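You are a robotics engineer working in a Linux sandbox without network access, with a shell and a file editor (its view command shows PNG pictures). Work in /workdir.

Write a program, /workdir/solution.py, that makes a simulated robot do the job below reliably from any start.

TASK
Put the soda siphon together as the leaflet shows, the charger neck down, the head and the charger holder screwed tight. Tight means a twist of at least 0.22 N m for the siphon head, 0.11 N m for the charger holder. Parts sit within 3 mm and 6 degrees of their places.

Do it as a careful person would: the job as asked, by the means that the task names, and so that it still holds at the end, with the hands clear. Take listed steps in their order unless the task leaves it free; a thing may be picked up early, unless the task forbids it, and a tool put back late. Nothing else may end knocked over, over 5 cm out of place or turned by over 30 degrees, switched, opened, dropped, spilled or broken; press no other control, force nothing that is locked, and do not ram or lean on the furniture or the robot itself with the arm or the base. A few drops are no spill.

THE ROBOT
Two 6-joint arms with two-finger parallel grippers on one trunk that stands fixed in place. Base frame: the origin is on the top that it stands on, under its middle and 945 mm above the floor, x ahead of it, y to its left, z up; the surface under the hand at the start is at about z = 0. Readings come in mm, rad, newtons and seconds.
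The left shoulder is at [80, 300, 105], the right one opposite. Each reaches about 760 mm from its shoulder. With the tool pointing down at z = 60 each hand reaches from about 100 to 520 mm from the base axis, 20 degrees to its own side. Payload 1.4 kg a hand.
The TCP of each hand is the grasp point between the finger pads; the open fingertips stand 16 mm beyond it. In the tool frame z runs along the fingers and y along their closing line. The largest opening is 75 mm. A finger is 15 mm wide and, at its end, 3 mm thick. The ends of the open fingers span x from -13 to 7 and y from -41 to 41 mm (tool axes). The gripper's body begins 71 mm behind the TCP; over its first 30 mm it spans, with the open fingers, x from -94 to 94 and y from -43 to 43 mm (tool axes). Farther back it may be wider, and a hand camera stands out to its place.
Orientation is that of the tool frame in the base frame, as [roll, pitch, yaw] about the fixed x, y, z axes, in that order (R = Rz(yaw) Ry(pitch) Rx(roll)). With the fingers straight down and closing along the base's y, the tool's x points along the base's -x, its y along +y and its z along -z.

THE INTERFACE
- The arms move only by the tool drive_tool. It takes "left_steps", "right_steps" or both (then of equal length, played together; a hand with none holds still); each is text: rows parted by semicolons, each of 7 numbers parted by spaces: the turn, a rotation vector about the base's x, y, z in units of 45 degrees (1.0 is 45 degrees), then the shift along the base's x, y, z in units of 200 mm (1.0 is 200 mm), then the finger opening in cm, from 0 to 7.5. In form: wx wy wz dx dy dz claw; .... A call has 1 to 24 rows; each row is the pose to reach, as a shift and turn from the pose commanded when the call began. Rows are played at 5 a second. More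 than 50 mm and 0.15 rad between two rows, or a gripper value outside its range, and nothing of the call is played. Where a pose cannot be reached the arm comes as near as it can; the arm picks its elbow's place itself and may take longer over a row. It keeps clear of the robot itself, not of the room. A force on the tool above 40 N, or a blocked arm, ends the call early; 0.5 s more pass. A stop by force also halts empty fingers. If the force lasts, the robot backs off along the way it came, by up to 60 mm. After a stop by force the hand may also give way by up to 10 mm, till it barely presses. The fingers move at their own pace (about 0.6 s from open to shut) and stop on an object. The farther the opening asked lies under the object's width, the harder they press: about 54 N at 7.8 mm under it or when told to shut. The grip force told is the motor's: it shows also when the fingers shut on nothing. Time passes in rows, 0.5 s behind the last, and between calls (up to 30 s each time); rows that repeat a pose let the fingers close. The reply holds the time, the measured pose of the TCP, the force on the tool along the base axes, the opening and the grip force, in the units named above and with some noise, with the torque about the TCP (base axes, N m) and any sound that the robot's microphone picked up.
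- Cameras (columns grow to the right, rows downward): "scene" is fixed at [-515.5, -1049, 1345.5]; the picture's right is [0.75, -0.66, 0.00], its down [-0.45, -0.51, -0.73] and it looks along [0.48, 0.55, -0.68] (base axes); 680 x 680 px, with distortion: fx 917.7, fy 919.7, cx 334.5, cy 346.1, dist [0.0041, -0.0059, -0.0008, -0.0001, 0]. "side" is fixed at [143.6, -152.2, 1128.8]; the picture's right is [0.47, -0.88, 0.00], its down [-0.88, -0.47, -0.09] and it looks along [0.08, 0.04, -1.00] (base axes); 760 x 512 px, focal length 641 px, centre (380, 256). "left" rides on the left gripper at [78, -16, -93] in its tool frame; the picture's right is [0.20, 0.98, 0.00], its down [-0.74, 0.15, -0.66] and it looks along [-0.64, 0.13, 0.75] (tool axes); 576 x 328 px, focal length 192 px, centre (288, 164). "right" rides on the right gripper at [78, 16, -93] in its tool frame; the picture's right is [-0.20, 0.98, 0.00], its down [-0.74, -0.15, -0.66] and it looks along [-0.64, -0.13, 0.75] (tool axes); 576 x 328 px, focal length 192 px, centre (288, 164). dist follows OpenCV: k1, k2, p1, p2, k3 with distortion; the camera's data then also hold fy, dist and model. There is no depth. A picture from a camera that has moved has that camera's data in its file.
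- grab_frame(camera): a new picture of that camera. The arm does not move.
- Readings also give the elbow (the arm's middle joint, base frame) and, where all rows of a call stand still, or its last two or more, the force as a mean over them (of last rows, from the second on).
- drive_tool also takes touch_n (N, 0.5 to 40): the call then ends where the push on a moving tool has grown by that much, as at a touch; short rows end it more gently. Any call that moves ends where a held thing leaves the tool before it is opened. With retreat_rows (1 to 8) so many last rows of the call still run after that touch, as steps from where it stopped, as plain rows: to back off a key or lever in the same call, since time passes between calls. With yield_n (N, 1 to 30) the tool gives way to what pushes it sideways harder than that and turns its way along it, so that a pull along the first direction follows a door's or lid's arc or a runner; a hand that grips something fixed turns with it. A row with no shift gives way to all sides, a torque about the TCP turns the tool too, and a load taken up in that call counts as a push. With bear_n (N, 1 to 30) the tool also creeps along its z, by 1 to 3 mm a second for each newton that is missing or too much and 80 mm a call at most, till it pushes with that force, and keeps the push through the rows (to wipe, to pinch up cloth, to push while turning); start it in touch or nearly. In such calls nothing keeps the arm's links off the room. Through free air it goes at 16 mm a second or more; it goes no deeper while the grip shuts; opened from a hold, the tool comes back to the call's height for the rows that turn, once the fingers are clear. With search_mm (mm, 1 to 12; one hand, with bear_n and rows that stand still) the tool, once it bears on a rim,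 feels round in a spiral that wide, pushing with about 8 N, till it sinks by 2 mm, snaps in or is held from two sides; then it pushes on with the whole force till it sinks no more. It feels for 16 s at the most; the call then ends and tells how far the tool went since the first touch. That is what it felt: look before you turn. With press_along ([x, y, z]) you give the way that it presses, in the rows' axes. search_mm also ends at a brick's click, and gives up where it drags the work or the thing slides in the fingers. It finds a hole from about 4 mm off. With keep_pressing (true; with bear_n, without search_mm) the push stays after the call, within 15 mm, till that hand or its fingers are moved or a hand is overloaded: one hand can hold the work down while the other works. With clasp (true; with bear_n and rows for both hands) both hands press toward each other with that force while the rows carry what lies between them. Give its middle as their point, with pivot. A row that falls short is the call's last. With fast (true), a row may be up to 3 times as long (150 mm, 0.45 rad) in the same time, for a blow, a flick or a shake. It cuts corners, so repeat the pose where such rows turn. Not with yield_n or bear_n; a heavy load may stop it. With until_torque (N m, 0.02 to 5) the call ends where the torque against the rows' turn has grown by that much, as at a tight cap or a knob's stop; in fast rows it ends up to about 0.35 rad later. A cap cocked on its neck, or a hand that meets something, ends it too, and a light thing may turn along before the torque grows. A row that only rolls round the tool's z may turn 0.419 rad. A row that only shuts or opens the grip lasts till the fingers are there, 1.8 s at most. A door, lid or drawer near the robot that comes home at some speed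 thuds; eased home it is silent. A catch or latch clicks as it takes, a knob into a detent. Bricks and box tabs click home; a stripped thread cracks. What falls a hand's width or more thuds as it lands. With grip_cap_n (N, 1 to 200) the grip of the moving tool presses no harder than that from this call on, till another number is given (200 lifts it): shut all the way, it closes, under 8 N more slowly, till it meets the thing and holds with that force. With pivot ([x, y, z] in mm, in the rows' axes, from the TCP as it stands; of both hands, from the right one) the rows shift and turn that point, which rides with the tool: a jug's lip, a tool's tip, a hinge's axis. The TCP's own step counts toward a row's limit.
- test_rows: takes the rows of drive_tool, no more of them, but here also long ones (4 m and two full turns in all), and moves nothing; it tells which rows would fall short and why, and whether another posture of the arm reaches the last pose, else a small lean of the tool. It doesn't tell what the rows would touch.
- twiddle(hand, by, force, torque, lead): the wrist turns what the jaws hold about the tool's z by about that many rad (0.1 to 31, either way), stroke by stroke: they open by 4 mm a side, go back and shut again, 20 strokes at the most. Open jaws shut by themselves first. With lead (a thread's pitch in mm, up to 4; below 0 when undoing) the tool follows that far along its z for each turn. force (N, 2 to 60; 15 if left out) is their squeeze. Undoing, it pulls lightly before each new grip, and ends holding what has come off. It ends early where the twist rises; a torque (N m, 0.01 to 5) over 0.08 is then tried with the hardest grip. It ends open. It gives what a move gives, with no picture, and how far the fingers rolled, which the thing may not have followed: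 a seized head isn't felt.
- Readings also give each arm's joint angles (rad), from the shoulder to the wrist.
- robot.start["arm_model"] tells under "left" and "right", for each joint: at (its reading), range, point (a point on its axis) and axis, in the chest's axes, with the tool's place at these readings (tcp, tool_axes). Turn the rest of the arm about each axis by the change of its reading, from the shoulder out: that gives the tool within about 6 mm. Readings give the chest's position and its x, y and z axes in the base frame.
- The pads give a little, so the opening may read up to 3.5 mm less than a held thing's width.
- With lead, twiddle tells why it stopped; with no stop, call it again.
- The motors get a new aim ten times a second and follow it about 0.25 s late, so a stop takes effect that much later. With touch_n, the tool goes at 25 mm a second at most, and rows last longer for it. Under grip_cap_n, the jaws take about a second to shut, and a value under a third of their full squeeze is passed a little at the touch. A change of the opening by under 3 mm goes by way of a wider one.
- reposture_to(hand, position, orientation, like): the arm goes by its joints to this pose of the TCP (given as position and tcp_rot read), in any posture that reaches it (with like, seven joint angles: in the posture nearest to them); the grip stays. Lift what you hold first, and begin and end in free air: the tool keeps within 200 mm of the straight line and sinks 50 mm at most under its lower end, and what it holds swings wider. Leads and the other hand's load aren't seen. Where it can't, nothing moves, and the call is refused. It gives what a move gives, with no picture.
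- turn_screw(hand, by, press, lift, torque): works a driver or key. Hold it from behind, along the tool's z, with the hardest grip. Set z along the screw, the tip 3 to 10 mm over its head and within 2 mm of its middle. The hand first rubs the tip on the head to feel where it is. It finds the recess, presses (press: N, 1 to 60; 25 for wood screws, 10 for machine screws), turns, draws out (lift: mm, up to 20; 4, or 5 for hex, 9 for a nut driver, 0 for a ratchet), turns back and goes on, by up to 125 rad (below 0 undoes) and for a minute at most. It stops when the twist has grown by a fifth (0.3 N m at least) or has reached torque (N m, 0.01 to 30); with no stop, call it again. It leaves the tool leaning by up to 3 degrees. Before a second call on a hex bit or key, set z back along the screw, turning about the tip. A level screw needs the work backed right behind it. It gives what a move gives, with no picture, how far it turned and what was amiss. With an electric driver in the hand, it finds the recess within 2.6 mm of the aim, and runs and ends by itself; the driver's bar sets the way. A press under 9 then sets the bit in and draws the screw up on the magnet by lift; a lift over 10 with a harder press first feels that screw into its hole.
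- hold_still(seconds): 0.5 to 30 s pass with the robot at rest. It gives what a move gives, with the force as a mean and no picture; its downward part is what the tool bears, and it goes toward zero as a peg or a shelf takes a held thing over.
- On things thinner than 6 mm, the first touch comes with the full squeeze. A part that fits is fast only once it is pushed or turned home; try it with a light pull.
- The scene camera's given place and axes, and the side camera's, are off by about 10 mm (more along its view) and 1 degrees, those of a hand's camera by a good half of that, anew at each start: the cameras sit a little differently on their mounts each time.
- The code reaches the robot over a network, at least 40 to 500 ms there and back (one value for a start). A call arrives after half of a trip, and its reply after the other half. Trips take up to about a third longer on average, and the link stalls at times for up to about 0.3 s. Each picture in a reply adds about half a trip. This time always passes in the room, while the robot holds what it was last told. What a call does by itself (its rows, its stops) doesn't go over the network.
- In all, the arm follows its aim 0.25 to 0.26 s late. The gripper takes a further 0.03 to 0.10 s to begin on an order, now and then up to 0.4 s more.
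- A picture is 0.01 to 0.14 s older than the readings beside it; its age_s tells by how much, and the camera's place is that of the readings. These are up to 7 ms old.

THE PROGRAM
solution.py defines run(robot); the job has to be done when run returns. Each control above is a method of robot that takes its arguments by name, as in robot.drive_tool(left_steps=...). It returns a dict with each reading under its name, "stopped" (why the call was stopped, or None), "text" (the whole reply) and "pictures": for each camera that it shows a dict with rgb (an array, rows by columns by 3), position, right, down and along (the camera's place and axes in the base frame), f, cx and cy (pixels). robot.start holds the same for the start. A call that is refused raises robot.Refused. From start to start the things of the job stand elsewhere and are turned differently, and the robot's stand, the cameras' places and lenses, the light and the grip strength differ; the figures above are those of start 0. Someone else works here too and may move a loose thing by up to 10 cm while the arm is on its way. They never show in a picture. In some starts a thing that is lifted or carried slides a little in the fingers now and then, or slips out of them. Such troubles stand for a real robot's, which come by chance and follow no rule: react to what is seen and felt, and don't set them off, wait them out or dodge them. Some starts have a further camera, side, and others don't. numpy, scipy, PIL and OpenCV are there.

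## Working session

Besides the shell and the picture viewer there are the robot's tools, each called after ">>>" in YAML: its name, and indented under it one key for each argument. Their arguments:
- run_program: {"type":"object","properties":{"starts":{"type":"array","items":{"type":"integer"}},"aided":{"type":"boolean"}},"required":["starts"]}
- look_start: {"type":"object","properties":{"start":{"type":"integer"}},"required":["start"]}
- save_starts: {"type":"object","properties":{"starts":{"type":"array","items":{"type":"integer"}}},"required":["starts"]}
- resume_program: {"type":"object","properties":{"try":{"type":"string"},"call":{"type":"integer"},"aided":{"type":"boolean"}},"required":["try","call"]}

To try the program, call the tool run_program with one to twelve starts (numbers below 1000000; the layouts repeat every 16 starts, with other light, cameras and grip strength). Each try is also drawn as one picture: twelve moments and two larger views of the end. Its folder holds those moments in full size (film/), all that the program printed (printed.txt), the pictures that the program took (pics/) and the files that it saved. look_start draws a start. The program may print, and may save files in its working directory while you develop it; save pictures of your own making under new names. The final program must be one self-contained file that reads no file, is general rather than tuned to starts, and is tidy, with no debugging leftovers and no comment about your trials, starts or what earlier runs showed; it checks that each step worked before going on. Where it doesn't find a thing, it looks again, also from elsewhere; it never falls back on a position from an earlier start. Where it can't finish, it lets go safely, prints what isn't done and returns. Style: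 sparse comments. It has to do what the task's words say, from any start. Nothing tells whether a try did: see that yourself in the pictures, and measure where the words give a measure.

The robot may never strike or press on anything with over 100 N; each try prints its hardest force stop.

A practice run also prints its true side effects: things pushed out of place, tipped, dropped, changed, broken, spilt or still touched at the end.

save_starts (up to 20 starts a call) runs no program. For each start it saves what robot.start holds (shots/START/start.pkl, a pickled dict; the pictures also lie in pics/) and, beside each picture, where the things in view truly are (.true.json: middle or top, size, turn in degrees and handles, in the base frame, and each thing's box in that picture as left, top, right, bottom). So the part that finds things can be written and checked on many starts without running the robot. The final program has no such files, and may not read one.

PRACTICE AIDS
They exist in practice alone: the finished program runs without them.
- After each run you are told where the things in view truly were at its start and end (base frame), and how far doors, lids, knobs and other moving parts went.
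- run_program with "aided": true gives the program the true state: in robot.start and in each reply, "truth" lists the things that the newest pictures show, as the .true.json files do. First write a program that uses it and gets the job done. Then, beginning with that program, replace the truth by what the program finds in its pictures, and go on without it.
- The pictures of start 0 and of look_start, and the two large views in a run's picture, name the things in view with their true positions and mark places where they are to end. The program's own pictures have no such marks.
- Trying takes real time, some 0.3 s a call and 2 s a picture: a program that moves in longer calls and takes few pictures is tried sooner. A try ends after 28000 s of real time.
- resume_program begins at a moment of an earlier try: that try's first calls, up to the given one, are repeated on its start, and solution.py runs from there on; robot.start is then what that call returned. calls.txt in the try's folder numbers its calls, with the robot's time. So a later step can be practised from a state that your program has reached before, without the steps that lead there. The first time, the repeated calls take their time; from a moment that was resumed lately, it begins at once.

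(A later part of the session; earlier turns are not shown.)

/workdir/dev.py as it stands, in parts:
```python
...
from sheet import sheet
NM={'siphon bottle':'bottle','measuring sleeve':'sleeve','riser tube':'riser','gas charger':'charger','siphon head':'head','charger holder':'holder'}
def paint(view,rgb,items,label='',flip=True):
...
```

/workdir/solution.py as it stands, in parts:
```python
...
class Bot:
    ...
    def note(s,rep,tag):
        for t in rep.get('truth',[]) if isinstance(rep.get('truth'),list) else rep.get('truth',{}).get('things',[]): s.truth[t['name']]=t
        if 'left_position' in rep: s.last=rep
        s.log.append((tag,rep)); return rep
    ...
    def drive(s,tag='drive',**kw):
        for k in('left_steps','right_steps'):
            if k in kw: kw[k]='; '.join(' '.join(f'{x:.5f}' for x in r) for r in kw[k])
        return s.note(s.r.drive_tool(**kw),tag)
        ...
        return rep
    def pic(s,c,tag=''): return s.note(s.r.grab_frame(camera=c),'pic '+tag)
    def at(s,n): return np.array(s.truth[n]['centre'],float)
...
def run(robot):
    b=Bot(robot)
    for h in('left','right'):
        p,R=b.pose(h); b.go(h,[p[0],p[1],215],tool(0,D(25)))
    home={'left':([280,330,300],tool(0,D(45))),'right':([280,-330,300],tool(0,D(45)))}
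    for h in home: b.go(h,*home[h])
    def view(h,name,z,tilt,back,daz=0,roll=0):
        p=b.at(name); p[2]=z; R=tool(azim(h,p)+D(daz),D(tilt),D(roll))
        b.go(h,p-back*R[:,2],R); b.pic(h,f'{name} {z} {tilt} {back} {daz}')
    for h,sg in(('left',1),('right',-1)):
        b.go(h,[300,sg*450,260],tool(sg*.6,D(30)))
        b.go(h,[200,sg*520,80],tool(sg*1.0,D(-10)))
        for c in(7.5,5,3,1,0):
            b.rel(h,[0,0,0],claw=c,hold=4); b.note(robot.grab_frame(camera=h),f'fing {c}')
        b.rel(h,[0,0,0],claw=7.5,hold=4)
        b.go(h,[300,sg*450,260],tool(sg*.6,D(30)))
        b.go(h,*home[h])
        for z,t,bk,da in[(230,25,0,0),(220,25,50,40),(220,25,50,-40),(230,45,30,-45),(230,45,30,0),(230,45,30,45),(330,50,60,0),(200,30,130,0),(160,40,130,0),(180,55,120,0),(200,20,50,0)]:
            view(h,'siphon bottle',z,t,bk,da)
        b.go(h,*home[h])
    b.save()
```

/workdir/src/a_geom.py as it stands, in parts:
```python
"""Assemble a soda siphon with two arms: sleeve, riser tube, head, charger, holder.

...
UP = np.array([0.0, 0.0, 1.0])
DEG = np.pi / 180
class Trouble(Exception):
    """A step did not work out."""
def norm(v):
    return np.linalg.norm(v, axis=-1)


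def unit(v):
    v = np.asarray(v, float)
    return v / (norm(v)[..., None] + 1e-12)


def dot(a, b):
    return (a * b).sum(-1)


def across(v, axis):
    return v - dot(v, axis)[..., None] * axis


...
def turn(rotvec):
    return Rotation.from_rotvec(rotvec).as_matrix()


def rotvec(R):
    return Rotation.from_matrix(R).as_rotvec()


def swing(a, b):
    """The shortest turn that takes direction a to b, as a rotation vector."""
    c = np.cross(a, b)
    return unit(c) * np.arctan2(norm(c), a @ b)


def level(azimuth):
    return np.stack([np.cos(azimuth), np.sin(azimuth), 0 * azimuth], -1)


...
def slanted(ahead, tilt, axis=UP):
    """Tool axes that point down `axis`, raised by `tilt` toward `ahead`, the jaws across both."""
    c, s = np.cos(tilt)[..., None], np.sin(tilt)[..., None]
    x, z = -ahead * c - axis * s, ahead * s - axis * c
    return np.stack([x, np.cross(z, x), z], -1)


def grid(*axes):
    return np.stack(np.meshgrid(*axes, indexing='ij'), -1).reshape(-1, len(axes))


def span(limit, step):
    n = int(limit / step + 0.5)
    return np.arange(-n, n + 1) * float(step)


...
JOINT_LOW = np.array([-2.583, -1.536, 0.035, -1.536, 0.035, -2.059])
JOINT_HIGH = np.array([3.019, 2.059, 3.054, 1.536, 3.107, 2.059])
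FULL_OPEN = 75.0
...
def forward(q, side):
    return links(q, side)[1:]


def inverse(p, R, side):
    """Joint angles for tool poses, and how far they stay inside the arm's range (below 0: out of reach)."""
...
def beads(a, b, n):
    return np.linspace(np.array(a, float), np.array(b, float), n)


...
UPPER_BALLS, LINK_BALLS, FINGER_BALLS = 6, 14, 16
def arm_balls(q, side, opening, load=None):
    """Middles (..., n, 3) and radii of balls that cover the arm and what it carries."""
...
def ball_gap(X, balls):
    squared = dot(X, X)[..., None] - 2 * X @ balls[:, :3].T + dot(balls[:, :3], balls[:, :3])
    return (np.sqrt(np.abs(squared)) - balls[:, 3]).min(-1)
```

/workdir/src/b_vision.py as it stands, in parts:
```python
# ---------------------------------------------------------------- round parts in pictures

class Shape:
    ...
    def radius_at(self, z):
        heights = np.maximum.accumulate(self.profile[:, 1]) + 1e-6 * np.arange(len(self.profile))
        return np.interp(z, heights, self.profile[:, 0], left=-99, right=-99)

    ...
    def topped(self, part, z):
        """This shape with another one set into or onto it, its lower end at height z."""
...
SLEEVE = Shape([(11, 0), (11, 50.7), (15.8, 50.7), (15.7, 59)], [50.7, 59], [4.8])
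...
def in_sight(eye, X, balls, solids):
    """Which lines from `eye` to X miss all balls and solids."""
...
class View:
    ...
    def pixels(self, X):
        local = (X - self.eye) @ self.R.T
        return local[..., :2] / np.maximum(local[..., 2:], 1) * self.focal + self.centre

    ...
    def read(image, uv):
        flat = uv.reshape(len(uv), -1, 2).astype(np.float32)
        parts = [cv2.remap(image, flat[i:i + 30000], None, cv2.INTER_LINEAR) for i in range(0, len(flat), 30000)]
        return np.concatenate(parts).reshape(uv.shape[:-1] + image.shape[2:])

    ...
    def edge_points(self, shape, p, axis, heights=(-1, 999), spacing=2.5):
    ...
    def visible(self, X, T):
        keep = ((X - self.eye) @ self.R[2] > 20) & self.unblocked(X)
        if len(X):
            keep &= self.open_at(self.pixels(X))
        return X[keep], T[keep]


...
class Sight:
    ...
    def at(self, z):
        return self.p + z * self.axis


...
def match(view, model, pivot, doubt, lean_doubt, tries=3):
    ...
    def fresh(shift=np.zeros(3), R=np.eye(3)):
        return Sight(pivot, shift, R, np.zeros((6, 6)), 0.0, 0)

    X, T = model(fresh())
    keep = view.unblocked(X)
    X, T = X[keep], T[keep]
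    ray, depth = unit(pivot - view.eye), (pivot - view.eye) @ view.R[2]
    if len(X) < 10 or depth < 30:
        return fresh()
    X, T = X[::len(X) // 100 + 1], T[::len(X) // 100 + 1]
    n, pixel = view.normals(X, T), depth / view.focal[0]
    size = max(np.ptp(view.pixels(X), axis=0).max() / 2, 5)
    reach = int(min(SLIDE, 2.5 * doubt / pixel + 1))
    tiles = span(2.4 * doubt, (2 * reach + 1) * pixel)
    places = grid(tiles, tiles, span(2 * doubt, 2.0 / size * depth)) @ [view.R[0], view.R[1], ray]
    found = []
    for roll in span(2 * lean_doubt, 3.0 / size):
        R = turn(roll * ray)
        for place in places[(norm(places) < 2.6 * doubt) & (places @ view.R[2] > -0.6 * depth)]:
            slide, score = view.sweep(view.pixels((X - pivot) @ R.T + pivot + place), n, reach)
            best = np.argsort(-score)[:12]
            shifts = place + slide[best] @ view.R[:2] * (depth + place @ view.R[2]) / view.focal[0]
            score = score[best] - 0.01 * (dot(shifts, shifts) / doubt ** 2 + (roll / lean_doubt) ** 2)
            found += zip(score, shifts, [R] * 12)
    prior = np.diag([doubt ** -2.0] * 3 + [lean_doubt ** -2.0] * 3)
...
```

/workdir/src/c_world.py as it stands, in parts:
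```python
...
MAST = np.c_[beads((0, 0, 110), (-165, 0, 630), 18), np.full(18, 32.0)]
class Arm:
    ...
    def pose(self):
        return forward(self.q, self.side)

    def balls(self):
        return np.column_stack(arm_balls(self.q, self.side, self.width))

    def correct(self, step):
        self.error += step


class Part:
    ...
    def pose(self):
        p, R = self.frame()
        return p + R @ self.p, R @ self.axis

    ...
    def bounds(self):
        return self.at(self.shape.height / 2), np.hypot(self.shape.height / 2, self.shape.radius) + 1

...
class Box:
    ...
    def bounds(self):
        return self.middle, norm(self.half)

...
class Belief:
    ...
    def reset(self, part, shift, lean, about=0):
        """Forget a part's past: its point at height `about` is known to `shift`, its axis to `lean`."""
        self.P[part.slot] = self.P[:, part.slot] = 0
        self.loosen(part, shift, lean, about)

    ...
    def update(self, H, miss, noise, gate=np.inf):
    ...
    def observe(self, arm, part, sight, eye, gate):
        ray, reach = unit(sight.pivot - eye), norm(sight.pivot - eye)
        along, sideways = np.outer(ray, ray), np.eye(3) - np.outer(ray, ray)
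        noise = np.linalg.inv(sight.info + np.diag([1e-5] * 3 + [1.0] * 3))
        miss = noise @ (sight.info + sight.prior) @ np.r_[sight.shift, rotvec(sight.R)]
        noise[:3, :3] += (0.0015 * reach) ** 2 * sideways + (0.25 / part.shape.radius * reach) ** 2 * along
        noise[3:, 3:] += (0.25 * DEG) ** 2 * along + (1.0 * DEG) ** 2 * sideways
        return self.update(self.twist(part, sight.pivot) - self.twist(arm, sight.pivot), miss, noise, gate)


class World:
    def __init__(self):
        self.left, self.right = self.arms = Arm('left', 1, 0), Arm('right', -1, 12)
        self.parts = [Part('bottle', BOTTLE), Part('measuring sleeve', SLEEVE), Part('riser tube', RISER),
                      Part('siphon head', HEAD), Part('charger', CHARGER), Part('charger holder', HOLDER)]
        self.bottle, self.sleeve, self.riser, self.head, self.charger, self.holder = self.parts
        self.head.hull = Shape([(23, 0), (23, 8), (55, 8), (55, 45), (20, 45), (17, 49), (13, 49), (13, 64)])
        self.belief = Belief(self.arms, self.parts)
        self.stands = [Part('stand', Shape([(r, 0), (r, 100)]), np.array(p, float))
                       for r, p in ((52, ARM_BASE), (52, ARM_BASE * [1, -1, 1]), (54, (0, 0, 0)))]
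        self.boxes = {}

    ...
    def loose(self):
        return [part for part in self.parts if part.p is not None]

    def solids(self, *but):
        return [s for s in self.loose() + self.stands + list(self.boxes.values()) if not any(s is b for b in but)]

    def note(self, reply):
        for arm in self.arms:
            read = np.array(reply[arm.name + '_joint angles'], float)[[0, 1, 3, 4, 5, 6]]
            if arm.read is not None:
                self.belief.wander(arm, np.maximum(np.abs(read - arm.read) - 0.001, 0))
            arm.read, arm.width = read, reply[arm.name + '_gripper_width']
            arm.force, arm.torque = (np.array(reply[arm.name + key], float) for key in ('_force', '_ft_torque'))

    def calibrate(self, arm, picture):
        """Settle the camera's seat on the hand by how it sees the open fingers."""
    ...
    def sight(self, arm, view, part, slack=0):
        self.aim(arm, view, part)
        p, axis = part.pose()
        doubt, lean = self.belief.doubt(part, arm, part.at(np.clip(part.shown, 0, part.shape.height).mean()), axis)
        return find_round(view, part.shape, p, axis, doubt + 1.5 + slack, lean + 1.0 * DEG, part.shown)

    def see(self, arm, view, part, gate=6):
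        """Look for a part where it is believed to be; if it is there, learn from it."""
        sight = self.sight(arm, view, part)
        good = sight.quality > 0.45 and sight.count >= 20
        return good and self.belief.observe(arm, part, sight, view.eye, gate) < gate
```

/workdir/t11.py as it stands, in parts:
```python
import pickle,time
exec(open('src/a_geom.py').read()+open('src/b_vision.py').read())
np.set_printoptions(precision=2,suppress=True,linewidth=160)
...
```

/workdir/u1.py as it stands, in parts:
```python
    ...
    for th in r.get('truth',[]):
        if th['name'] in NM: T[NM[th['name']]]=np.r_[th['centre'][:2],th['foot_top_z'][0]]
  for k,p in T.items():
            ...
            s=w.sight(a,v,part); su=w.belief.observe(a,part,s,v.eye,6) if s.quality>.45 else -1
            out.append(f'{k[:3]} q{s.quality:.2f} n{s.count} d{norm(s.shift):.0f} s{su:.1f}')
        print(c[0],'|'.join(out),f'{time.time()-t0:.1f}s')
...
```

```bash
cd /workdir && python3 - <<'EOF'
s=open('src/b_vision.py').read()
s=s.replace("""    places = grid(tiles, tiles, span(2 * doubt, 2.0 / size * depth)) @""","""    places = grid(tiles, tiles, span(2 * doubt, max(2.0 / size * depth, doubt / 2))) @""")
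s=s.replace("for roll in span(2 * lean_doubt, 3.0 / size):","for roll in span(2 * lean_doubt, max(3.0 / size, lean_doubt)):")
s=s.replace("""    size = max(np.ptp(view.pixels(X), axis=0).max() / 2, 5)""","""    size = np.clip(np.ptp(view.pixels(X), axis=0).max() / 2, 5, 90)""")
open('src/b_vision.py','w').write(s)
EOF
cat > src/d_motion.py <<'EOF'
# ---------------------------------------------------------------- moving about

ROW_SHIFT, ROW_TURN, MOST_ROWS = 36.0, 0.12, 24
CEILING = 205.0


def strides(p, R):
    """Shift and turn between the poses that follow each other along the last pose axis."""
    cos = (dot(R[..., 1:, :, :], R[..., :-1, :, :]).sum(-1) - 1) / 2
    return norm(np.diff(p, axis=-2)), np.arccos(np.clip(cos, -1, 1))


class Rig(World):
    def __init__(self, robot):
        super().__init__()
        self.robot, self.random = robot, np.random.default_rng(0)
        self.note(robot.start)

    def picture(self, camera):
        return self.robot.grab_frame(camera=camera)['pictures'][camera]

    def look(self, arm, *parts):
        """Take a picture by hand and tell, for each part asked, whether it is seen where it should be."""
        view = self.hand_view(arm, self.picture(arm.name))
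        return [self.see(arm, view, part) for part in parts]

    def play(self, arm, path, **options):
        """Drive through joint angles; returns why the robot stopped early, if it did."""
        for rows in np.array_split(np.asarray(path), -(-len(path) // MOST_ROWS)):
            p0, R0 = forward(arm.read, arm.side)
            p, R = forward(rows - (arm.q - arm.read), arm.side)
            table = np.c_[rotvec(R @ R0.T) / (45 * DEG), (p - p0) / 200, np.full(len(p), arm.opening / 10)]
            steps = '; '.join(' '.join(f'{x:.5f}' for x in row) for row in table)
            reply = self.robot.drive_tool(**{arm.name + '_steps': steps}, **options)
            self.note(reply)
            if reply['stopped']:
                return reply['stopped']
        return None

    def line(self, arm, p, R=None, step=ROW_SHIFT, about=None):
        """Joint angles on the way to a pose; the point `about` (else the TCP) goes straight."""
        p0, R0 = arm.pose()
        R = R0 if R is None else R
        lever = np.zeros(3) if about is None else R0.T @ (about - p0)
        w = rotvec(R @ R0.T)
        n = int(max((norm(p - p0) + norm(lever) * norm(w) / 2) / step, norm(w) / ROW_TURN)) + 1
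        t = np.arange(1, n + 1)[:, None] / n
        Rs = turn(t * w) @ R0
        q, room = inverse((p0 + R0 @ lever) * (1 - t) + (p + R @ lever) * t - Rs @ lever, Rs, arm.side)
        if room.min() < -0.06:
            raise Trouble(f'the {arm.name} arm cannot reach')
        return q

    def glide(self, arm, p, R=None, step=ROW_SHIFT, about=None, **options):
        return self.play(arm, self.line(arm, p, R, step, about), **options)

    def nudge(self, arm, shift, **options):
        return self.glide(arm, arm.pose()[0] + shift, **options)

    def jaws(self, arm, opening, **options):
        arm.opening = min(opening, FULL_OPEN)
        self.play(arm, [arm.q] * 2, **options)

    def gaps(self, arm, q, opening=None, load=None, touching=()):
        """For each pose and each ball of the arm, the distance to the nearest thing.

        Fingers and load may meet what is in `touching`."""
        X, radii = arm_balls(q, arm.side, arm.width if opening is None else opening, load)
        first_finger = X.shape[-2] - FINGER_BALLS - (0 if load is None else len(load))
        other = self.other(arm)
        gap = np.minimum(ball_gap(X, np.vstack([other.balls(), MAST])), X[..., 2] + 10)
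        gap = np.minimum(gap, np.minimum(670 - X[..., 0], 720 - np.abs(X[..., 1])))
        for solid in self.solids(arm.part):
            middle, size = solid.bounds()
            near = norm(X - middle) - radii < size + 70
            near[..., :UPPER_BALLS] &= solid is not self.stands[arm is self.right]
            near[..., first_finger:] &= not any(solid is t for t in touching)
            gap[near] = np.minimum(gap[near], solid.gap(X[near], hull=True))
        own = norm(X[..., LINK_BALLS:, None, :] - X[..., None, :UPPER_BALLS:2, :]).min(-1) - 46
        gap[..., LINK_BALLS:] = np.minimum(gap[..., LINK_BALLS:], own)
        return gap - radii

    def route(self, arm, goal):
        """Joint angles of a short way that keeps well clear and, where it can, above all loose things."""
        load, start = arm.part.balls() if arm.part else None, arm.q

        def through(vias, n):
            stops = np.concatenate([[[start]] * len(vias), vias, [[goal]] * len(vias)], 1)
            legs = np.linspace(stops[:, :-1], stops[:, 1:], n, endpoint=False, axis=2).reshape(len(vias), -1, 6)
            return np.concatenate([legs, stops[:, -1:]], 1)

        def cost(vias):
            q = through(vias, 7)
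            p, R = forward(q, arm.side)
            shift, swung = strides(p, R)
            lowest = p[..., 2] - 20 if load is None else np.minimum(p[..., 2] - 20, p[..., 2] + R[..., 2, :] @ load[0, :3])
            price = 1 + np.maximum(CEILING - lowest, 0) / 40 + 50 * (inverse(p, R, arm.side)[1] < 0.02)
            price += (np.maximum(40 - self.gaps(arm, q, load=load).min(-1), 0) / 9) ** 3
            return ((shift + 120 * swung) * (price[:, 1:] + price[:, :-1])).sum(1)

        need = min(12, self.gaps(arm, np.array([start, goal]), load=load).min() - 3)
        size = min(np.abs(goal - start).max(), 0.5)
        for attempt in range(4):
            best = beads(start, goal, 4)[1:3]
            for spread in np.geomspace(0.5 * size + 0.25 * attempt, 0.08 * size + 0.01, 6 + 3 * attempt):
                noise = spread * self.random.normal(size=(40, 1, 6)) + spread * self.random.normal(size=(40, 2, 6)) / 2
                vias = np.clip(best + noise * (np.arange(40) > 0)[:, None, None], JOINT_LOW, JOINT_HIGH)
                best = vias[cost(vias).argmin()]
            q = through(best[None], 60)[0]
            p, R = forward(q, arm.side)
            if self.gaps(arm, q, load=load).min() >= need and inverse(p, R, arm.side)[1][10:-10].min() > -0.02:
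                shift, swung = strides(p, R)
                along = np.r_[0, np.cumsum(np.maximum(shift / ROW_SHIFT, swung / ROW_TURN))]
                marks = np.linspace(0, along[-1], int(along[-1]) + 2)[1:]
                return np.stack([np.interp(marks, along, angle) for angle in q.T], 1)
        raise Trouble(f'no clear way for the {arm.name} arm')

    def travel(self, arm, goal):
        stopped = self.play(arm, self.route(arm, goal))
        if stopped:
            raise Trouble(f'the {arm.name} arm was stopped: {stopped}')

    def viewpoint(self, arm, X, reaches, dips, merit=None, target=None):
        """Joint angles from which the hand's camera has X in plain view."""
        azimuth, reach, dip, off = grid(span(np.pi, 10 * DEG), reaches, np.array(dips) * DEG, [0, 12 * DEG, 24 * DEG]).T
        ray = level(azimuth) * np.cos(dip)[:, None] - UP * np.sin(dip)[:, None]
        eye, R = X - ray * reach[:, None], slanted(level(azimuth), 49 * DEG - dip + off)
        q, room = inverse(eye - R @ arm.eye, R, arm.side)
        ok = np.flatnonzero(room > 0.06)
        blockers = np.vstack([self.other(arm).balls(), MAST]), self.solids(target)
        seen = sum(in_sight(eye[ok], X + dz * UP + 0 * eye[ok], *blockers) for dz in (-12, 0, 12))
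        gap = self.gaps(arm, q[ok], FULL_OPEN).min(-1)
        score = seen - (np.maximum(45 - gap, 0) / 20) ** 2 - reach[ok] / 100 - 0.1 * norm(q[ok] - arm.q) - off[ok]
        score += 2 * np.minimum(room[ok], 0.2) + (merit(ray[ok], q[ok]) if merit else 0)
        if not (gap > 15).any():
            raise Trouble(f'the {arm.name} hand finds no place to look from')
        return q[ok[np.where(gap > 15, score, -np.inf).argmax()]]

    def rise(self, arm):
        p, _ = arm.pose()
        self.glide(arm, np.r_[p[:2], 215], slanted(level(0.0), np.array(25 * DEG)))

    def park(self, arm):
        self.travel(arm, inverse(np.array([280.0, 330 * arm.side, 300]), slanted(level(0.0), np.array(45 * DEG)), arm.side)[0])


EOF
python3 - <<'EOF'
s=open('/workdir/src/c_world.py').read()
s=s.replace('''    def correct(self, step):
        if self.p''','''    def balls(self):
        """Balls that cover the part, from its lower end up, in the frame that its pose is kept in."""
        z = np.linspace(4, self.shape.height - 4, int(self.shape.height / 10))
        return np.c_[self.p + z[:, None] * self.axis, self.hull.radius_at(z) + 1]

    def correct(self, step):
        if self.p''')
open('/workdir/src/c_world.py','w').write(s)
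s=open('/workdir/src/a_geom.py').read()
s=s.replace("c, s = np.cos(tilt)[..., None], np.sin(tilt)[..., None]","c, s = (np.asarray(f(tilt))[..., None] for f in (np.cos, np.sin))")
open('/workdir/src/a_geom.py','w').write(s)
s=open('/workdir/src/d_motion.py').read()
s=s.replace("np.array(25 * DEG)","25 * DEG").replace("np.array(45 * DEG)","45 * DEG")
open('/workdir/src/d_motion.py','w').write(s)
EOF
cat > wrap.py <<'EOF'
# ---- development wrapper
import pickle,time,traceback,os
np.set_printoptions(precision=1,suppress=True,linewidth=200)
NM={'siphon bottle':'bottle','measuring sleeve':'sleeve','riser tube':'riser','gas charger':'charger','siphon head':'head','charger holder':'holder'}
class Dev:
    def __init__(s,robot):
        s.r=robot; s.start=robot.start; s.Refused=robot.Refused; s.T={}; s.n=0; s.f=open('dev.txt','w',buffering=1); s.log=[('start',{},robot.start)]; s.w=None; s.npic=0; s.t0=time.time(); s.truth(robot.start); os.makedirs('ov',exist_ok=True)
    def truth(s,rep):
        s.fresh=set()
        for t in rep.get('truth',[]): s.T[NM.get(t['name'],t['name'])]=t; s.fresh.add(NM.get(t['name'],t['name']))
    def say(s,*a): print(f'[{s.n} {time.time()-s.t0:.0f}s]',*a,file=s.f)
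    def __getattr__(s,name):
        def call(**kw):
            rep=getattr(s.r,name)(**kw); s.n+=1; s.truth(rep); s.log.append((name,kw,rep)); s.last=rep
            if name!='grab_frame':
                h='left' if 'left_steps' in kw or kw.get('hand')=='left' else 'right'; rows=kw.get(h+'_steps','').split(';')
                last=np.array(rows[-1].split(),float) if rows[0] else np.zeros(7)
                snd=[l for l in rep['text'].split('\n') if not l.startswith(('left_','right_','time_s','chest','truth'))]
                s.say(name[:5],h[0],len(rows),'d',last[3:6]*200,'w%.0f'%(45*norm(last[:3])),{k:v for k,v in kw.items() if 'steps' not in k} or '','P',np.array(rep[h+'_position']),'F',np.array(rep[h+'_force']),'T',rep[h+'_ft_torque'],'g',rep[h+'_gripper_width'],rep[h+'_gripper_force'],rep['stopped'] or '',' '.join(snd)[:200])
            return rep
        return call
    def save(s): pickle.dump(s.log,open('log.pkl','wb'))
def spy(w,dev):
    dev.w=w; w.dev=dev; hv=w.hand_view; see=w.see; sight=w.sight
    def hand_view(arm,pic):
        v=hv(arm,pic); v.im=(255*(pic['rgb'][:,:,::-1]/255.)**.7).astype(np.uint8).copy(); v.id=dev.n; v.txt=arm.name[0]+str(dev.n); dump(v); return v
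    def dump(v):
        im=v.im[::-1,::-1].copy(); cv2.putText(im,v.txt,(4,14),0,.45,(0,255,255),1); cv2.imwrite(f'ov/{v.id:04d}.png',im)
    def sight2(arm,view,part,*a,**k):
        s=sight(arm,view,part,*a,**k); dev.s=s; return s
    def see2(arm,view,part,*a,**k):
        p0=part.pose()[0]; ok=see(arm,view,part,*a,**k); s=dev.s; key=[k for k in NM.values() if getattr(w,k) is part]; key=key[0] if key else part.name
        X,_=view.visible(*view.edge_points(part.shape,s.p,s.axis,part.shown))
        for u in np.round(view.pixels(X)).astype(int) if len(X) else []: view.im[u[1],u[0]]=(0,255,0) if ok else (0,0,255)
        view.txt+=f' {key[:3]} {s.quality:.2f}'; dump(view); t=dev.T.get(key) if key in dev.fresh else None
        dev.say('   see',arm.name[0],key,ok,f'q{s.quality:.2f} n{s.count}','shift',s.shift,'rot',rotvec(s.R)/DEG,'est',part.at(part.shape.height/2),part.pose()[1][:2]/DEG,*(['true',t['centre'],t['tilt'],t['yaw']] if t else []))
        return ok
    w.hand_view,w.see,w.sight=hand_view,see2,sight2
def aided(w,dev):
    T=dev.T
    for k in NM.values():
        if k in T:
            part=getattr(w,k); part.p=np.r_[T[k]['centre'][:2],T[k]['foot_top_z'][0]].astype(float); w.belief.reset(part,np.array([2,2,.5]),(2 if k in('riser','charger','sleeve') else .3)*DEG)
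    w.riser.shown=(47,999); w.charger.shown=(17,999)
    for k,n in(('parts block','block'),('leaflet','leaflet')):
        if k in T: w.boxes[n]=Box(np.array(T[k]['centre'],float),turn(UP*T[k]['yaw']*DEG),np.array(T[k]['size'],float)/2)
def report(dev,*keys):
    dev.grab_frame(camera='side' if 'side' in dev.start['pictures'] else 'scene')
    dev.say('TRUE',*[(k,dev.T[k]['centre'],dev.T[k]['foot_top_z'],dev.T[k]['tilt'],dev.T[k]['yaw']) for k in keys if k in dev.fresh])
def run(robot):
    dev=Dev(robot)
    try: main(dev)
    except Exception: dev.say(traceback.format_exc()); print(traceback.format_exc()[-600:])
    dev.save()
EOF
cat > x1.py <<'EOF'
def choose(w,arm,part,z,tilts):
    az,tilt=grid(span(np.pi,8*DEG),np.array(tilts)*DEG).T
    R=slanted(level(az),tilt); p=part.at(z); back=unit(UP*.5-R[...,2])
    q,room=inverse(p+np.array([0,35,70])[:,None,None]*back,R,arm.side); room=np.minimum(room.min(0),inverse(p+70*UP,R,arm.side)[1]); ok=np.flatnonzero(room>.06)
    gap=w.gaps(arm,q[:,ok],touching=[part]).min((0,2)); i=(np.minimum(gap,25)+20*np.minimum(room[ok],.3)-3*np.abs(q[0,ok,5])).argmax()
    w.dev.say('grasp',az[ok[i]]/DEG,tilt[ok[i]]/DEG,gap[i],room[ok[i]]); return R[ok[i]],back[ok[i]]
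def take(w,arm,part,z):
    p,R=arm.pose(); axis=R.T@part.axis; g=R.T@(part.at(z)-p); w.dev.say('in hand',g,axis); axis=unit(axis*[1,0,1]); part.axis,part.p,part.arm,arm.part=axis,g*[1,0,1]-z*axis,arm,part
    w.belief.reset(part,np.array([1.5,.5,1.5]),np.array([1,2,1])*DEG,z)
def drop(w,arm,opening):
    part=arm.part; part.p,part.axis=part.pose(); part.arm=arm.part=None; w.belief.reset(part,3,2*DEG); w.jaws(arm,opening)
def pick(w,arm,part,z,tilts,cap,lift):
    R,back=choose(w,arm,part,z,tilts)
    w.travel(arm,inverse(part.at(z)+70*back,R,arm.side)[0]); w.look(arm,part)
    for d in(20,0,0):
        R=turn(swing(R[:,1],unit(across(R[:,1],part.axis))))@R
        w.glide(arm,part.at(z)+d*back,R,step=15); w.look(arm,part)
    w.jaws(arm,0,grip_cap_n=cap); w.jaws(arm,0); take(w,arm,part,z); w.look(arm,part)
    w.nudge(arm,part.pose()[1]*lift,step=10); part.shown=(-1,999); w.look(arm,part)
def over(w,arm,h,R=None,**kw):
    part,b=arm.part,w.bottle; p,R0=arm.pose(); R=R0 if R is None else R
    R=turn(swing(R@part.axis,UP))@R
    return b.at(h)-R@part.p,R
def bring(w,arm,hs,az=None):
    part,b,o=arm.part,w.bottle,w.other(arm); top=b.shape.height
    tilt=np.arctan2(-part.axis[0],-part.axis[2]); a=span(np.pi,5*DEG); R=slanted(level(a),tilt)
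    q,room=inverse(b.at(top+15)-R@part.p,R,arm.side); room=np.minimum(room,inverse(b.at(top-30)-R@part.p,R,arm.side)[1])
    i=(np.minimum(room,.3)-.1*np.abs(q[:,5])).argmax() if az is None else np.abs(a-az).argmin(); w.dev.say('over',a[i]/DEG,room[i])
    w.travel(arm,inverse(*over(w,arm,top+25,R[i]),arm.side)[0]); w.look(arm,part,b)
    w.travel(o,w.viewpoint(o,b.at(top+5),[200,230],[5,15],lambda ray,q:-4*(ray@level(a[i]))**2,b)); w.look(o,b,part)
    for h in hs:
        w.glide(arm,*over(w,arm,top+h),step=8); part.shown=(max(-h+2,-1),999); w.look(arm,part,b); w.look(o,b,part)
        w.dev.say('OFFSET',part.at(max(-h,0))-b.at(top),part.pose()[1][:2]/DEG)
def main(dev):
    w=Rig(dev); spy(w,dev); aided(w,dev); L,Rt=w.arms
    for a in w.arms: w.calibrate(a,dev.start['pictures'][a.name]); w.rise(a)
    for a in w.arms: w.park(a)
    for a in w.arms:
        w.travel(a,w.viewpoint(a,w.bottle.at(120),[260],[25,35],None,w.bottle)); w.look(a,*w.loose()); w.park(a)
    pick(w,L,w.sleeve,57,[30],15,40)
    bring(w,L,[10,4,4,-10,-38])
    drop(w,L,50); w.nudge(L,-40*L.pose()[1][:,2]); w.sleeve.shown=(50,999); w.look(L,w.bottle,w.sleeve); w.look(Rt,w.bottle,w.sleeve); report(dev,'sleeve','bottle')
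    z=dev.T['sleeve']['foot_top_z'][0]; w.bottle.shape=w.bottle.hull=w.bottle.shape.topped(SLEEVE,z); w.sleeve.p=None; w.park(Rt)
    pick(w,L,w.riser,166,[52],20,70)
    bring(w,L,[10,4,4,-10,-50,-100,-148])
    drop(w,L,50); w.nudge(L,-40*L.pose()[1][:,2]); w.riser.shown=(158,999); w.look(L,w.bottle,w.riser); w.look(Rt,w.bottle,w.riser); report(dev,'riser','sleeve','bottle')
    w.park(L); w.park(Rt)
EOF
cat > mk.sh <<'EOF'
#!/bin/bash
cd /workdir; cat src/[a-z]_*.py wrap.py "$@" > solution.py
EOF
chmod +x mk.sh; ./mk.sh x1.py
cat > fake.py <<'EOF'
# kinematic stand-in for the robot: checks code paths without the simulator
import pickle,sys,os,json,time
os.makedirs('/workdir/v/fk',exist_ok=True); src=open('/workdir/solution.py').read(); os.chdir('/workdir/v/fk'); exec(compile(src,'/workdir/solution.py','exec'))
class Fake:
    class Refused(Exception): pass
    def __init__(s,n):
        s.start=pickle.load(open(f'/workdir/shots/{n}/start.pkl','rb')); s.tr=[t for c in s.start['pictures'] for t in json.load(open(f'/workdir/shots/{n}/pics/000_{c}.true.json'))['things']]
        s.start['truth']=s.tr; s.st={k:v for k,v in s.start.items() if k not in('pictures','truth')}; s.st.update(text='',stopped=None)
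    def grab_frame(s,camera):
        p=dict(s.start['pictures'][camera]); p['rgb']=p['rgb']*0; return {'pictures':{camera:p},'truth':s.tr}
    def drive_tool(s,**kw):
        for h,sd in(('left',1),('right',-1)):
            if h+'_steps' in kw:
                rows=np.array([r.split() for r in kw[h+'_steps'].split(';')],float); assert len(rows)<=24
                p,R=forward(np.array(s.st[h+'_joint angles'])[[0,1,3,4,5,6]],sd); P=p+np.vstack([[0,0,0],rows[:,3:6]*200]); Rs=turn(np.vstack([[0,0,0],rows[:,:3]*np.pi/4]))@R
                a,b=strides(P,Rs); assert a.max()<50 and b.max()<.15,(a,b)
                q=inverse(P[-1],Rs[-1],sd)[0]; s.st[h+'_joint angles']=np.insert(q,2,0); s.st[h+'_position']=P[-1]; s.st[h+'_gripper_width']=max(rows[-1,6]*10,25)
        return dict(s.st)
    def hold_still(s,**kw): return dict(s.st)
t=time.time(); run(Fake(int(sys.argv[1]))); print(time.time()-t)
EOF
OMP_NUM_THREADS=1 timeout 300 python3 fake.py 9; grep -v see v/fk/dev.txt | cut -c1-150 | head -70
```

```text
52.825029134750366
[1 0s] drive l 4 d [ 0.  -0.  97.9] w26  P [396.2 296.5 215. ] F [-0.1 -0.7  0.6] T [-0.01, 0.01, 0.0] g 75.0 0.0  
[2 1s] drive r 4 d [ 0.   0.  92.3] w26  P [ 397.  -296.5  215. ] F [ 0.3 -0.7 -0.3] T [-0.01, -0.01, -0.01] g 75.0 0.0  
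[3 1s] drive l 5 d [-116.2   33.5   85. ] w20  P [280. 330. 300.] F [-0.1 -0.7  0.6] T [-0.01, 0.01, 0.0] g 75.0 0.0  
[4 2s] drive r 5 d [-117.   -33.5   85. ] w20  P [ 280. -330.  300.] F [ 0.3 -0.7 -0.3] T [-0.01, -0.01, -0.01] g 75.0 0.0  
[5 3s] drive l 9 d [ -38.  -196.3 -122.9] w54  P [242.  133.7 177.1] F [-0.1 -0.7  0.6] T [-0.01, 0.01, 0.0] g 75.0 0.0  
[7 5s] drive l 9 d [ 38.  196.3 122.9] w54  P [280. 330. 300.] F [-0.1 -0.7  0.6] T [-0.01, 0.01, 0.0] g 75.0 0.0  
[8 6s] drive r 11 d [  10.8  227.6 -122. ] w73  P [ 290.8 -102.4  178. ] F [ 0.3 -0.7 -0.3] T [-0.01, -0.01, -0.01] g 75.0 0.0  
[10 8s] drive r 12 d [ -10.8 -227.6  122. ] w73  P [ 280. -330.  300.] F [ 0.3 -0.7 -0.3] T [-0.01, -0.01, -0.01] g 75.0 0.0  
[10 9s] grasp -48.0 29.999999999999996 26.74906411403289 0.526363942506813
[11 9s] drive l 13 d [-153.1 -203.1 -177.3] w50  P [126.9 126.9 122.7] F [-0.1 -0.7  0.6] T [-0.01, 0.01, 0.0] g 75.0 0.0  
[13 10s] drive l 4 d [ 11.5 -12.8 -47. ] w0  P [138.4 114.1  75.8] F [-0.1 -0.7  0.6] T [-0.01, 0.01, 0.0] g 75.0 0.0  
[15 10s] drive l 2 d [  4.6  -5.1 -18.8] w0  P [143. 109.  57.] F [-0.1 -0.7  0.6] T [-0.01, 0.01, 0.0] g 75.0 0.0  
[17 11s] drive l 1 d [-0.  0. -0.] w0  P [143. 109.  57.] F [-0.1 -0.7  0.6] T [-0.01, 0.01, 0.0] g 75.0 0.0  
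[19 11s] drive l 2 d [0. 0. 0.] w0 {'grip_cap_n': 15} P [143. 109.  57.] F [-0.1 -0.7  0.6] T [-0.01, 0.01, 0.0] g 25 0.0  
[20 11s] drive l 2 d [0. 0. 0.] w0  P [143. 109.  57.] F [-0.1 -0.7  0.6] T [-0.01, 0.01, 0.0] g 25 0.0  
[20 11s] in hand [0. 0. 0.] [-0.5  0.  -0.9]
[22 12s] drive l 4 d [-0. -0. 40.] w0  P [143. 109.  97.] F [-0.1 -0.7  0.6] T [-0.01, 0.01, 0.0] g 25 0.0  
[23 12s] over -45.0 0.23818065714332248
[24 13s] drive l 10 d [174. -88. 165.] w3  P [317.  21. 262.] F [-0.1 -0.7  0.6] T [-0.01, 0.01, 0.0] g 25 0.0  
[26 15s] drive r 10 d [ -18.5  257.5 -105.8] w50  P [261.5 -72.5 194.2] F [ 0.3 -0.7 -0.3] T [-0.01, -0.01, -0.01] g 75.0 0.0  
[28 16s] drive l 2 d [  0.   0. -15.] w0  P [317.  21. 247.] F [-0.1 -0.7  0.6] T [-0.01, 0.01, 0.0] g 25 0.0  
[30 17s] OFFSET [-0. -0. 10.] [-0. -0.]
[31 17s] drive l 1 d [ 0.  0. -6.] w0  P [317.  21. 241.] F [-0.1 -0.7  0.6] T [-0.01, 0.01, 0.0] g 25 0.0  
[33 19s] OFFSET [-0. -0.  4.] [-0. -0.]
[34 19s] drive l 1 d [0. 0. 0.] w0  P [317.  21. 241.] F [-0.1 -0.7  0.6] T [-0.01, 0.01, 0.0] g 25 0.0  
[36 21s] OFFSET [-0. -0.  4.] [-0. -0.]
[37 21s] drive l 2 d [  0.   0. -14.] w0  P [317.  21. 227.] F [-0.1 -0.7  0.6] T [-0.01, 0.01, 0.0] g 25 0.0  
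[39 22s] OFFSET [-0. -0. -0.] [-0. -0.]
[40 22s] drive l 4 d [  0.   0. -28.] w0  P [317.  21. 199.] F [-0.1 -0.7  0.6] T [-0.01, 0.01, 0.0] g 25 0.0  
[42 24s] OFFSET [-0. -0. -0.] [-0. -0.]
[43 24s] drive l 2 d [0. 0. 0.] w0  P [317.  21. 199.] F [-0.1 -0.7  0.6] T [-0.01, 0.01, 0.0] g 50.0 0.0  
[44 24s] drive l 2 d [-14.1  14.1  34.6] w0  P [302.9  35.1 233.6] F [-0.1 -0.7  0.6] T [-0.01, 0.01, 0.0] g 50.0 0.0  
[47 25s] TRUE ('sleeve', [143.0, 109.0, 30.0], [0.0, 59.0], 0, -176.0) ('bottle', [317.0, 21.0, 90.0], [0.0, 180.0], 0, 40.0)
[48 26s] drive r 10 d [  18.5 -257.5  105.8] w50  P [ 280. -330.  300.] F [ 0.3 -0.7 -0.3] T [-0.01, -0.01, -0.01] g 75.0 0.0  
[48 26s] grasp -24.0 52.0 55.36916867449655 0.7360885923726168
[49 27s] drive l 5 d [ -0.8 164.3  -4.5] w30  P [302.1 199.4 229.2] F [-0.1 -0.7  0.6] T [-0.01, 0.01, 0.0] g 50.0 0.0  
[51 28s] drive l 4 d [ 26.4 -11.7 -40.8] w0  P [328.5 187.7 188.3] F [-0.1 -0.7  0.6] T [-0.01, 0.01, 0.0] g 50.0 0.0  
[53 28s] drive l 2 d [ 10.5  -4.7 -16.3] w0  P [339. 183. 172.] F [-0.1 -0.7  0.6] T [-0.01, 0.01, 0.0] g 50.0 0.0  
[55 29s] drive l 1 d [-0.  0. -0.] w0  P [339. 183. 172.] F [-0.1 -0.7  0.6] T [-0.01, 0.01, 0.0] g 50.0 0.0  
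[57 29s] drive l 2 d [0. 0. 0.] w0 {'grip_cap_n': 20} P [339. 183. 172.] F [-0.1 -0.7  0.6] T [-0.01, 0.01, 0.0] g 25 0.0  
[58 29s] drive l 2 d [0. 0. 0.] w0  P [339. 183. 172.] F [-0.1 -0.7  0.6] T [-0.01, 0.01, 0.0] g 25 0.0  
[58 29s] in hand [ 0.  0. -0.] [-0.8  0.  -0.6]
[60 30s] drive l 7 d [-0. -0. 70.] w0  P [339. 183. 242.] F [-0.1 -0.7  0.6] T [-0.01, 0.01, 0.0] g 25 0.0  
[61 30s] over -45.0 0.3453190227206029
[62 31s] drive l 10 d [ -22. -162.  129.] w21  P [317.  21. 371.] F [-0.1 -0.7  0.6] T [-0.01, 0.01, 0.0] g 25 0.0  
[64 34s] drive r 10 d [   0.7  280.4 -108.4] w50  P [280.7 -49.6 191.6] F [ 0.3 -0.7 -0.3] T [-0.01, -0.01, -0.01] g 75.0 0.0  
[66 35s] drive l 2 d [  0.   0. -15.] w0  P [317.  21. 356.] F [-0.1 -0.7  0.6] T [-0.01, 0.01, 0.0] g 25 0.0  
[68 37s] OFFSET [ 0. -0. 10.] [-0. -0.]
[69 37s] drive l 1 d [ 0.  0. -6.] w0  P [317.  21. 350.] F [-0.1 -0.7  0.6] T [-0.01, 0.01, 0.0] g 25 0.0  
[71 39s] OFFSET [ 0. -0.  4.] [-0. -0.]
[72 39s] drive l 1 d [0. 0. 0.] w0  P [317.  21. 350.] F [-0.1 -0.7  0.6] T [-0.01, 0.01, 0.0] g 25 0.0  
[74 41s] OFFSET [ 0. -0.  4.] [-0. -0.]
[75 41s] drive l 2 d [  0.   0. -14.] w0  P [317.  21. 336.] F [-0.1 -0.7  0.6] T [-0.01, 0.01, 0.0] g 25 0.0  
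[77 43s] OFFSET [-0. -0. -0.] [-0. -0.]
[78 43s] drive l 6 d [  0.   0. -40.] w0  P [317.  21. 296.] F [-0.1 -0.7  0.6] T [-0.01, 0.01, 0.0] g 25 0.0  
[80 45s] OFFSET [-0. -0. -0.] [-0. -0.]
[81 45s] drive l 7 d [  0.   0. -50.] w0  P [317.  21. 246.] F [-0.1 -0.7  0.6] T [-0.01, 0.01, 0.0] g 25 0.0  
[83 47s] OFFSET [-0. -0. -0.] [-0. -0.]
[84 47s] drive l 7 d [  0.   0. -48.] w0  P [317.  21. 198.] F [-0.1 -0.7  0.6] T [-0.01, 0.01, 0.0] g 25 0.0  
[86 49s] OFFSET [-0. -0. -0.] [-0. -0.]
[87 49s] drive l 2 d [0. 0. 0.] w0  P [317.  21. 198.] F [-0.1 -0.7  0.6] T [-0.01, 0.01, 0.0] g 50.0 0.0  
[88 49s] drive l 2 d [-22.3  22.3  24.6] w0  P [294.7  43.3 222.6] F [-0.1 -0.7  0.6] T [-0.01, 0.01, 0.0] g 50.0 0.0  
[91 51s] TRUE ('riser', [339.0, 183.0, 91.0], [6.0, 176.0], 0, -119.0) ('sleeve', [143.0, 109.0, 30.0], [0.0, 59.0], 0, -176.0) ('bottle', [317.0, 21.
[92 52s] drive l 10 d [-14.7 286.7  77.4] w46  P [280. 330. 300.] F [-0.1 -0.7  0.6] T [-0.01, 0.01, 0.0] g 50.0 0.0  
[93 53s] drive r 10 d [  -0.7 -280.4  108.4] w50  P [ 280. -330.  300.] F [ 0.3 -0.7 -0.3] T [-0.01, -0.01, -0.01] g 75.0 0.0  
```

>>> run_program:
  starts: [9]
  aided: true

```text
start 9: the program ran to its end; ended at 127 s after 93 calls; force stops 0; side effects: none; picture: runs/006_start9/film.png
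truly, at the start (base frame, mm): siphon bottle middle [317.0, 21.0, 90.0], turned 40.0 degrees; measuring sleeve middle [143.0, 109.0, 30.0], turned -176.0 degrees; riser tube middle [339.0, 183.0, 91.0], turned -119.0 degrees; gas charger middle [314.0, 140.0, 68.0], turned -119.0 degrees; siphon head middle [132.0, -58.0, 32.0], turned 104.0 degrees; charger holder middle [349.0, -144.0, 33.0], turned 3.0 degrees; parts block middle [339.0, 183.0, 26.0], turned -119.0 degrees; leaflet middle [541.0, -218.0, 133.0], turned -89.0 degrees; round tray middle [270.0, -650.0, 12.0], turned -90.0 degrees; napkin caddy middle [725.0, 415.0, -59.0], turned -90.0 degrees
truly, at the end (base frame, mm): siphon bottle middle [316.0, 20.0, 90.0], turned 42.0 degrees; measuring sleeve middle [124.0, 48.0, 14.0], turned 165.0 degrees; riser tube middle [342.0, 63.0, 9.0], turned 42.0 degrees; gas charger middle [314.0, 140.0, 68.0], turned -119.0 degrees; siphon head middle [132.0, -58.0, 32.0], turned 104.0 degrees; charger holder middle [349.0, -144.0, 33.0], turned 3.0 degrees; parts block middle [339.0, 183.0, 26.0], turned -119.0 degrees; leaflet middle [541.0, -218.0, 133.0], turned -89.0 degrees; round tray middle [270.0, -650.0, 12.0], turned -90.0 degrees
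```

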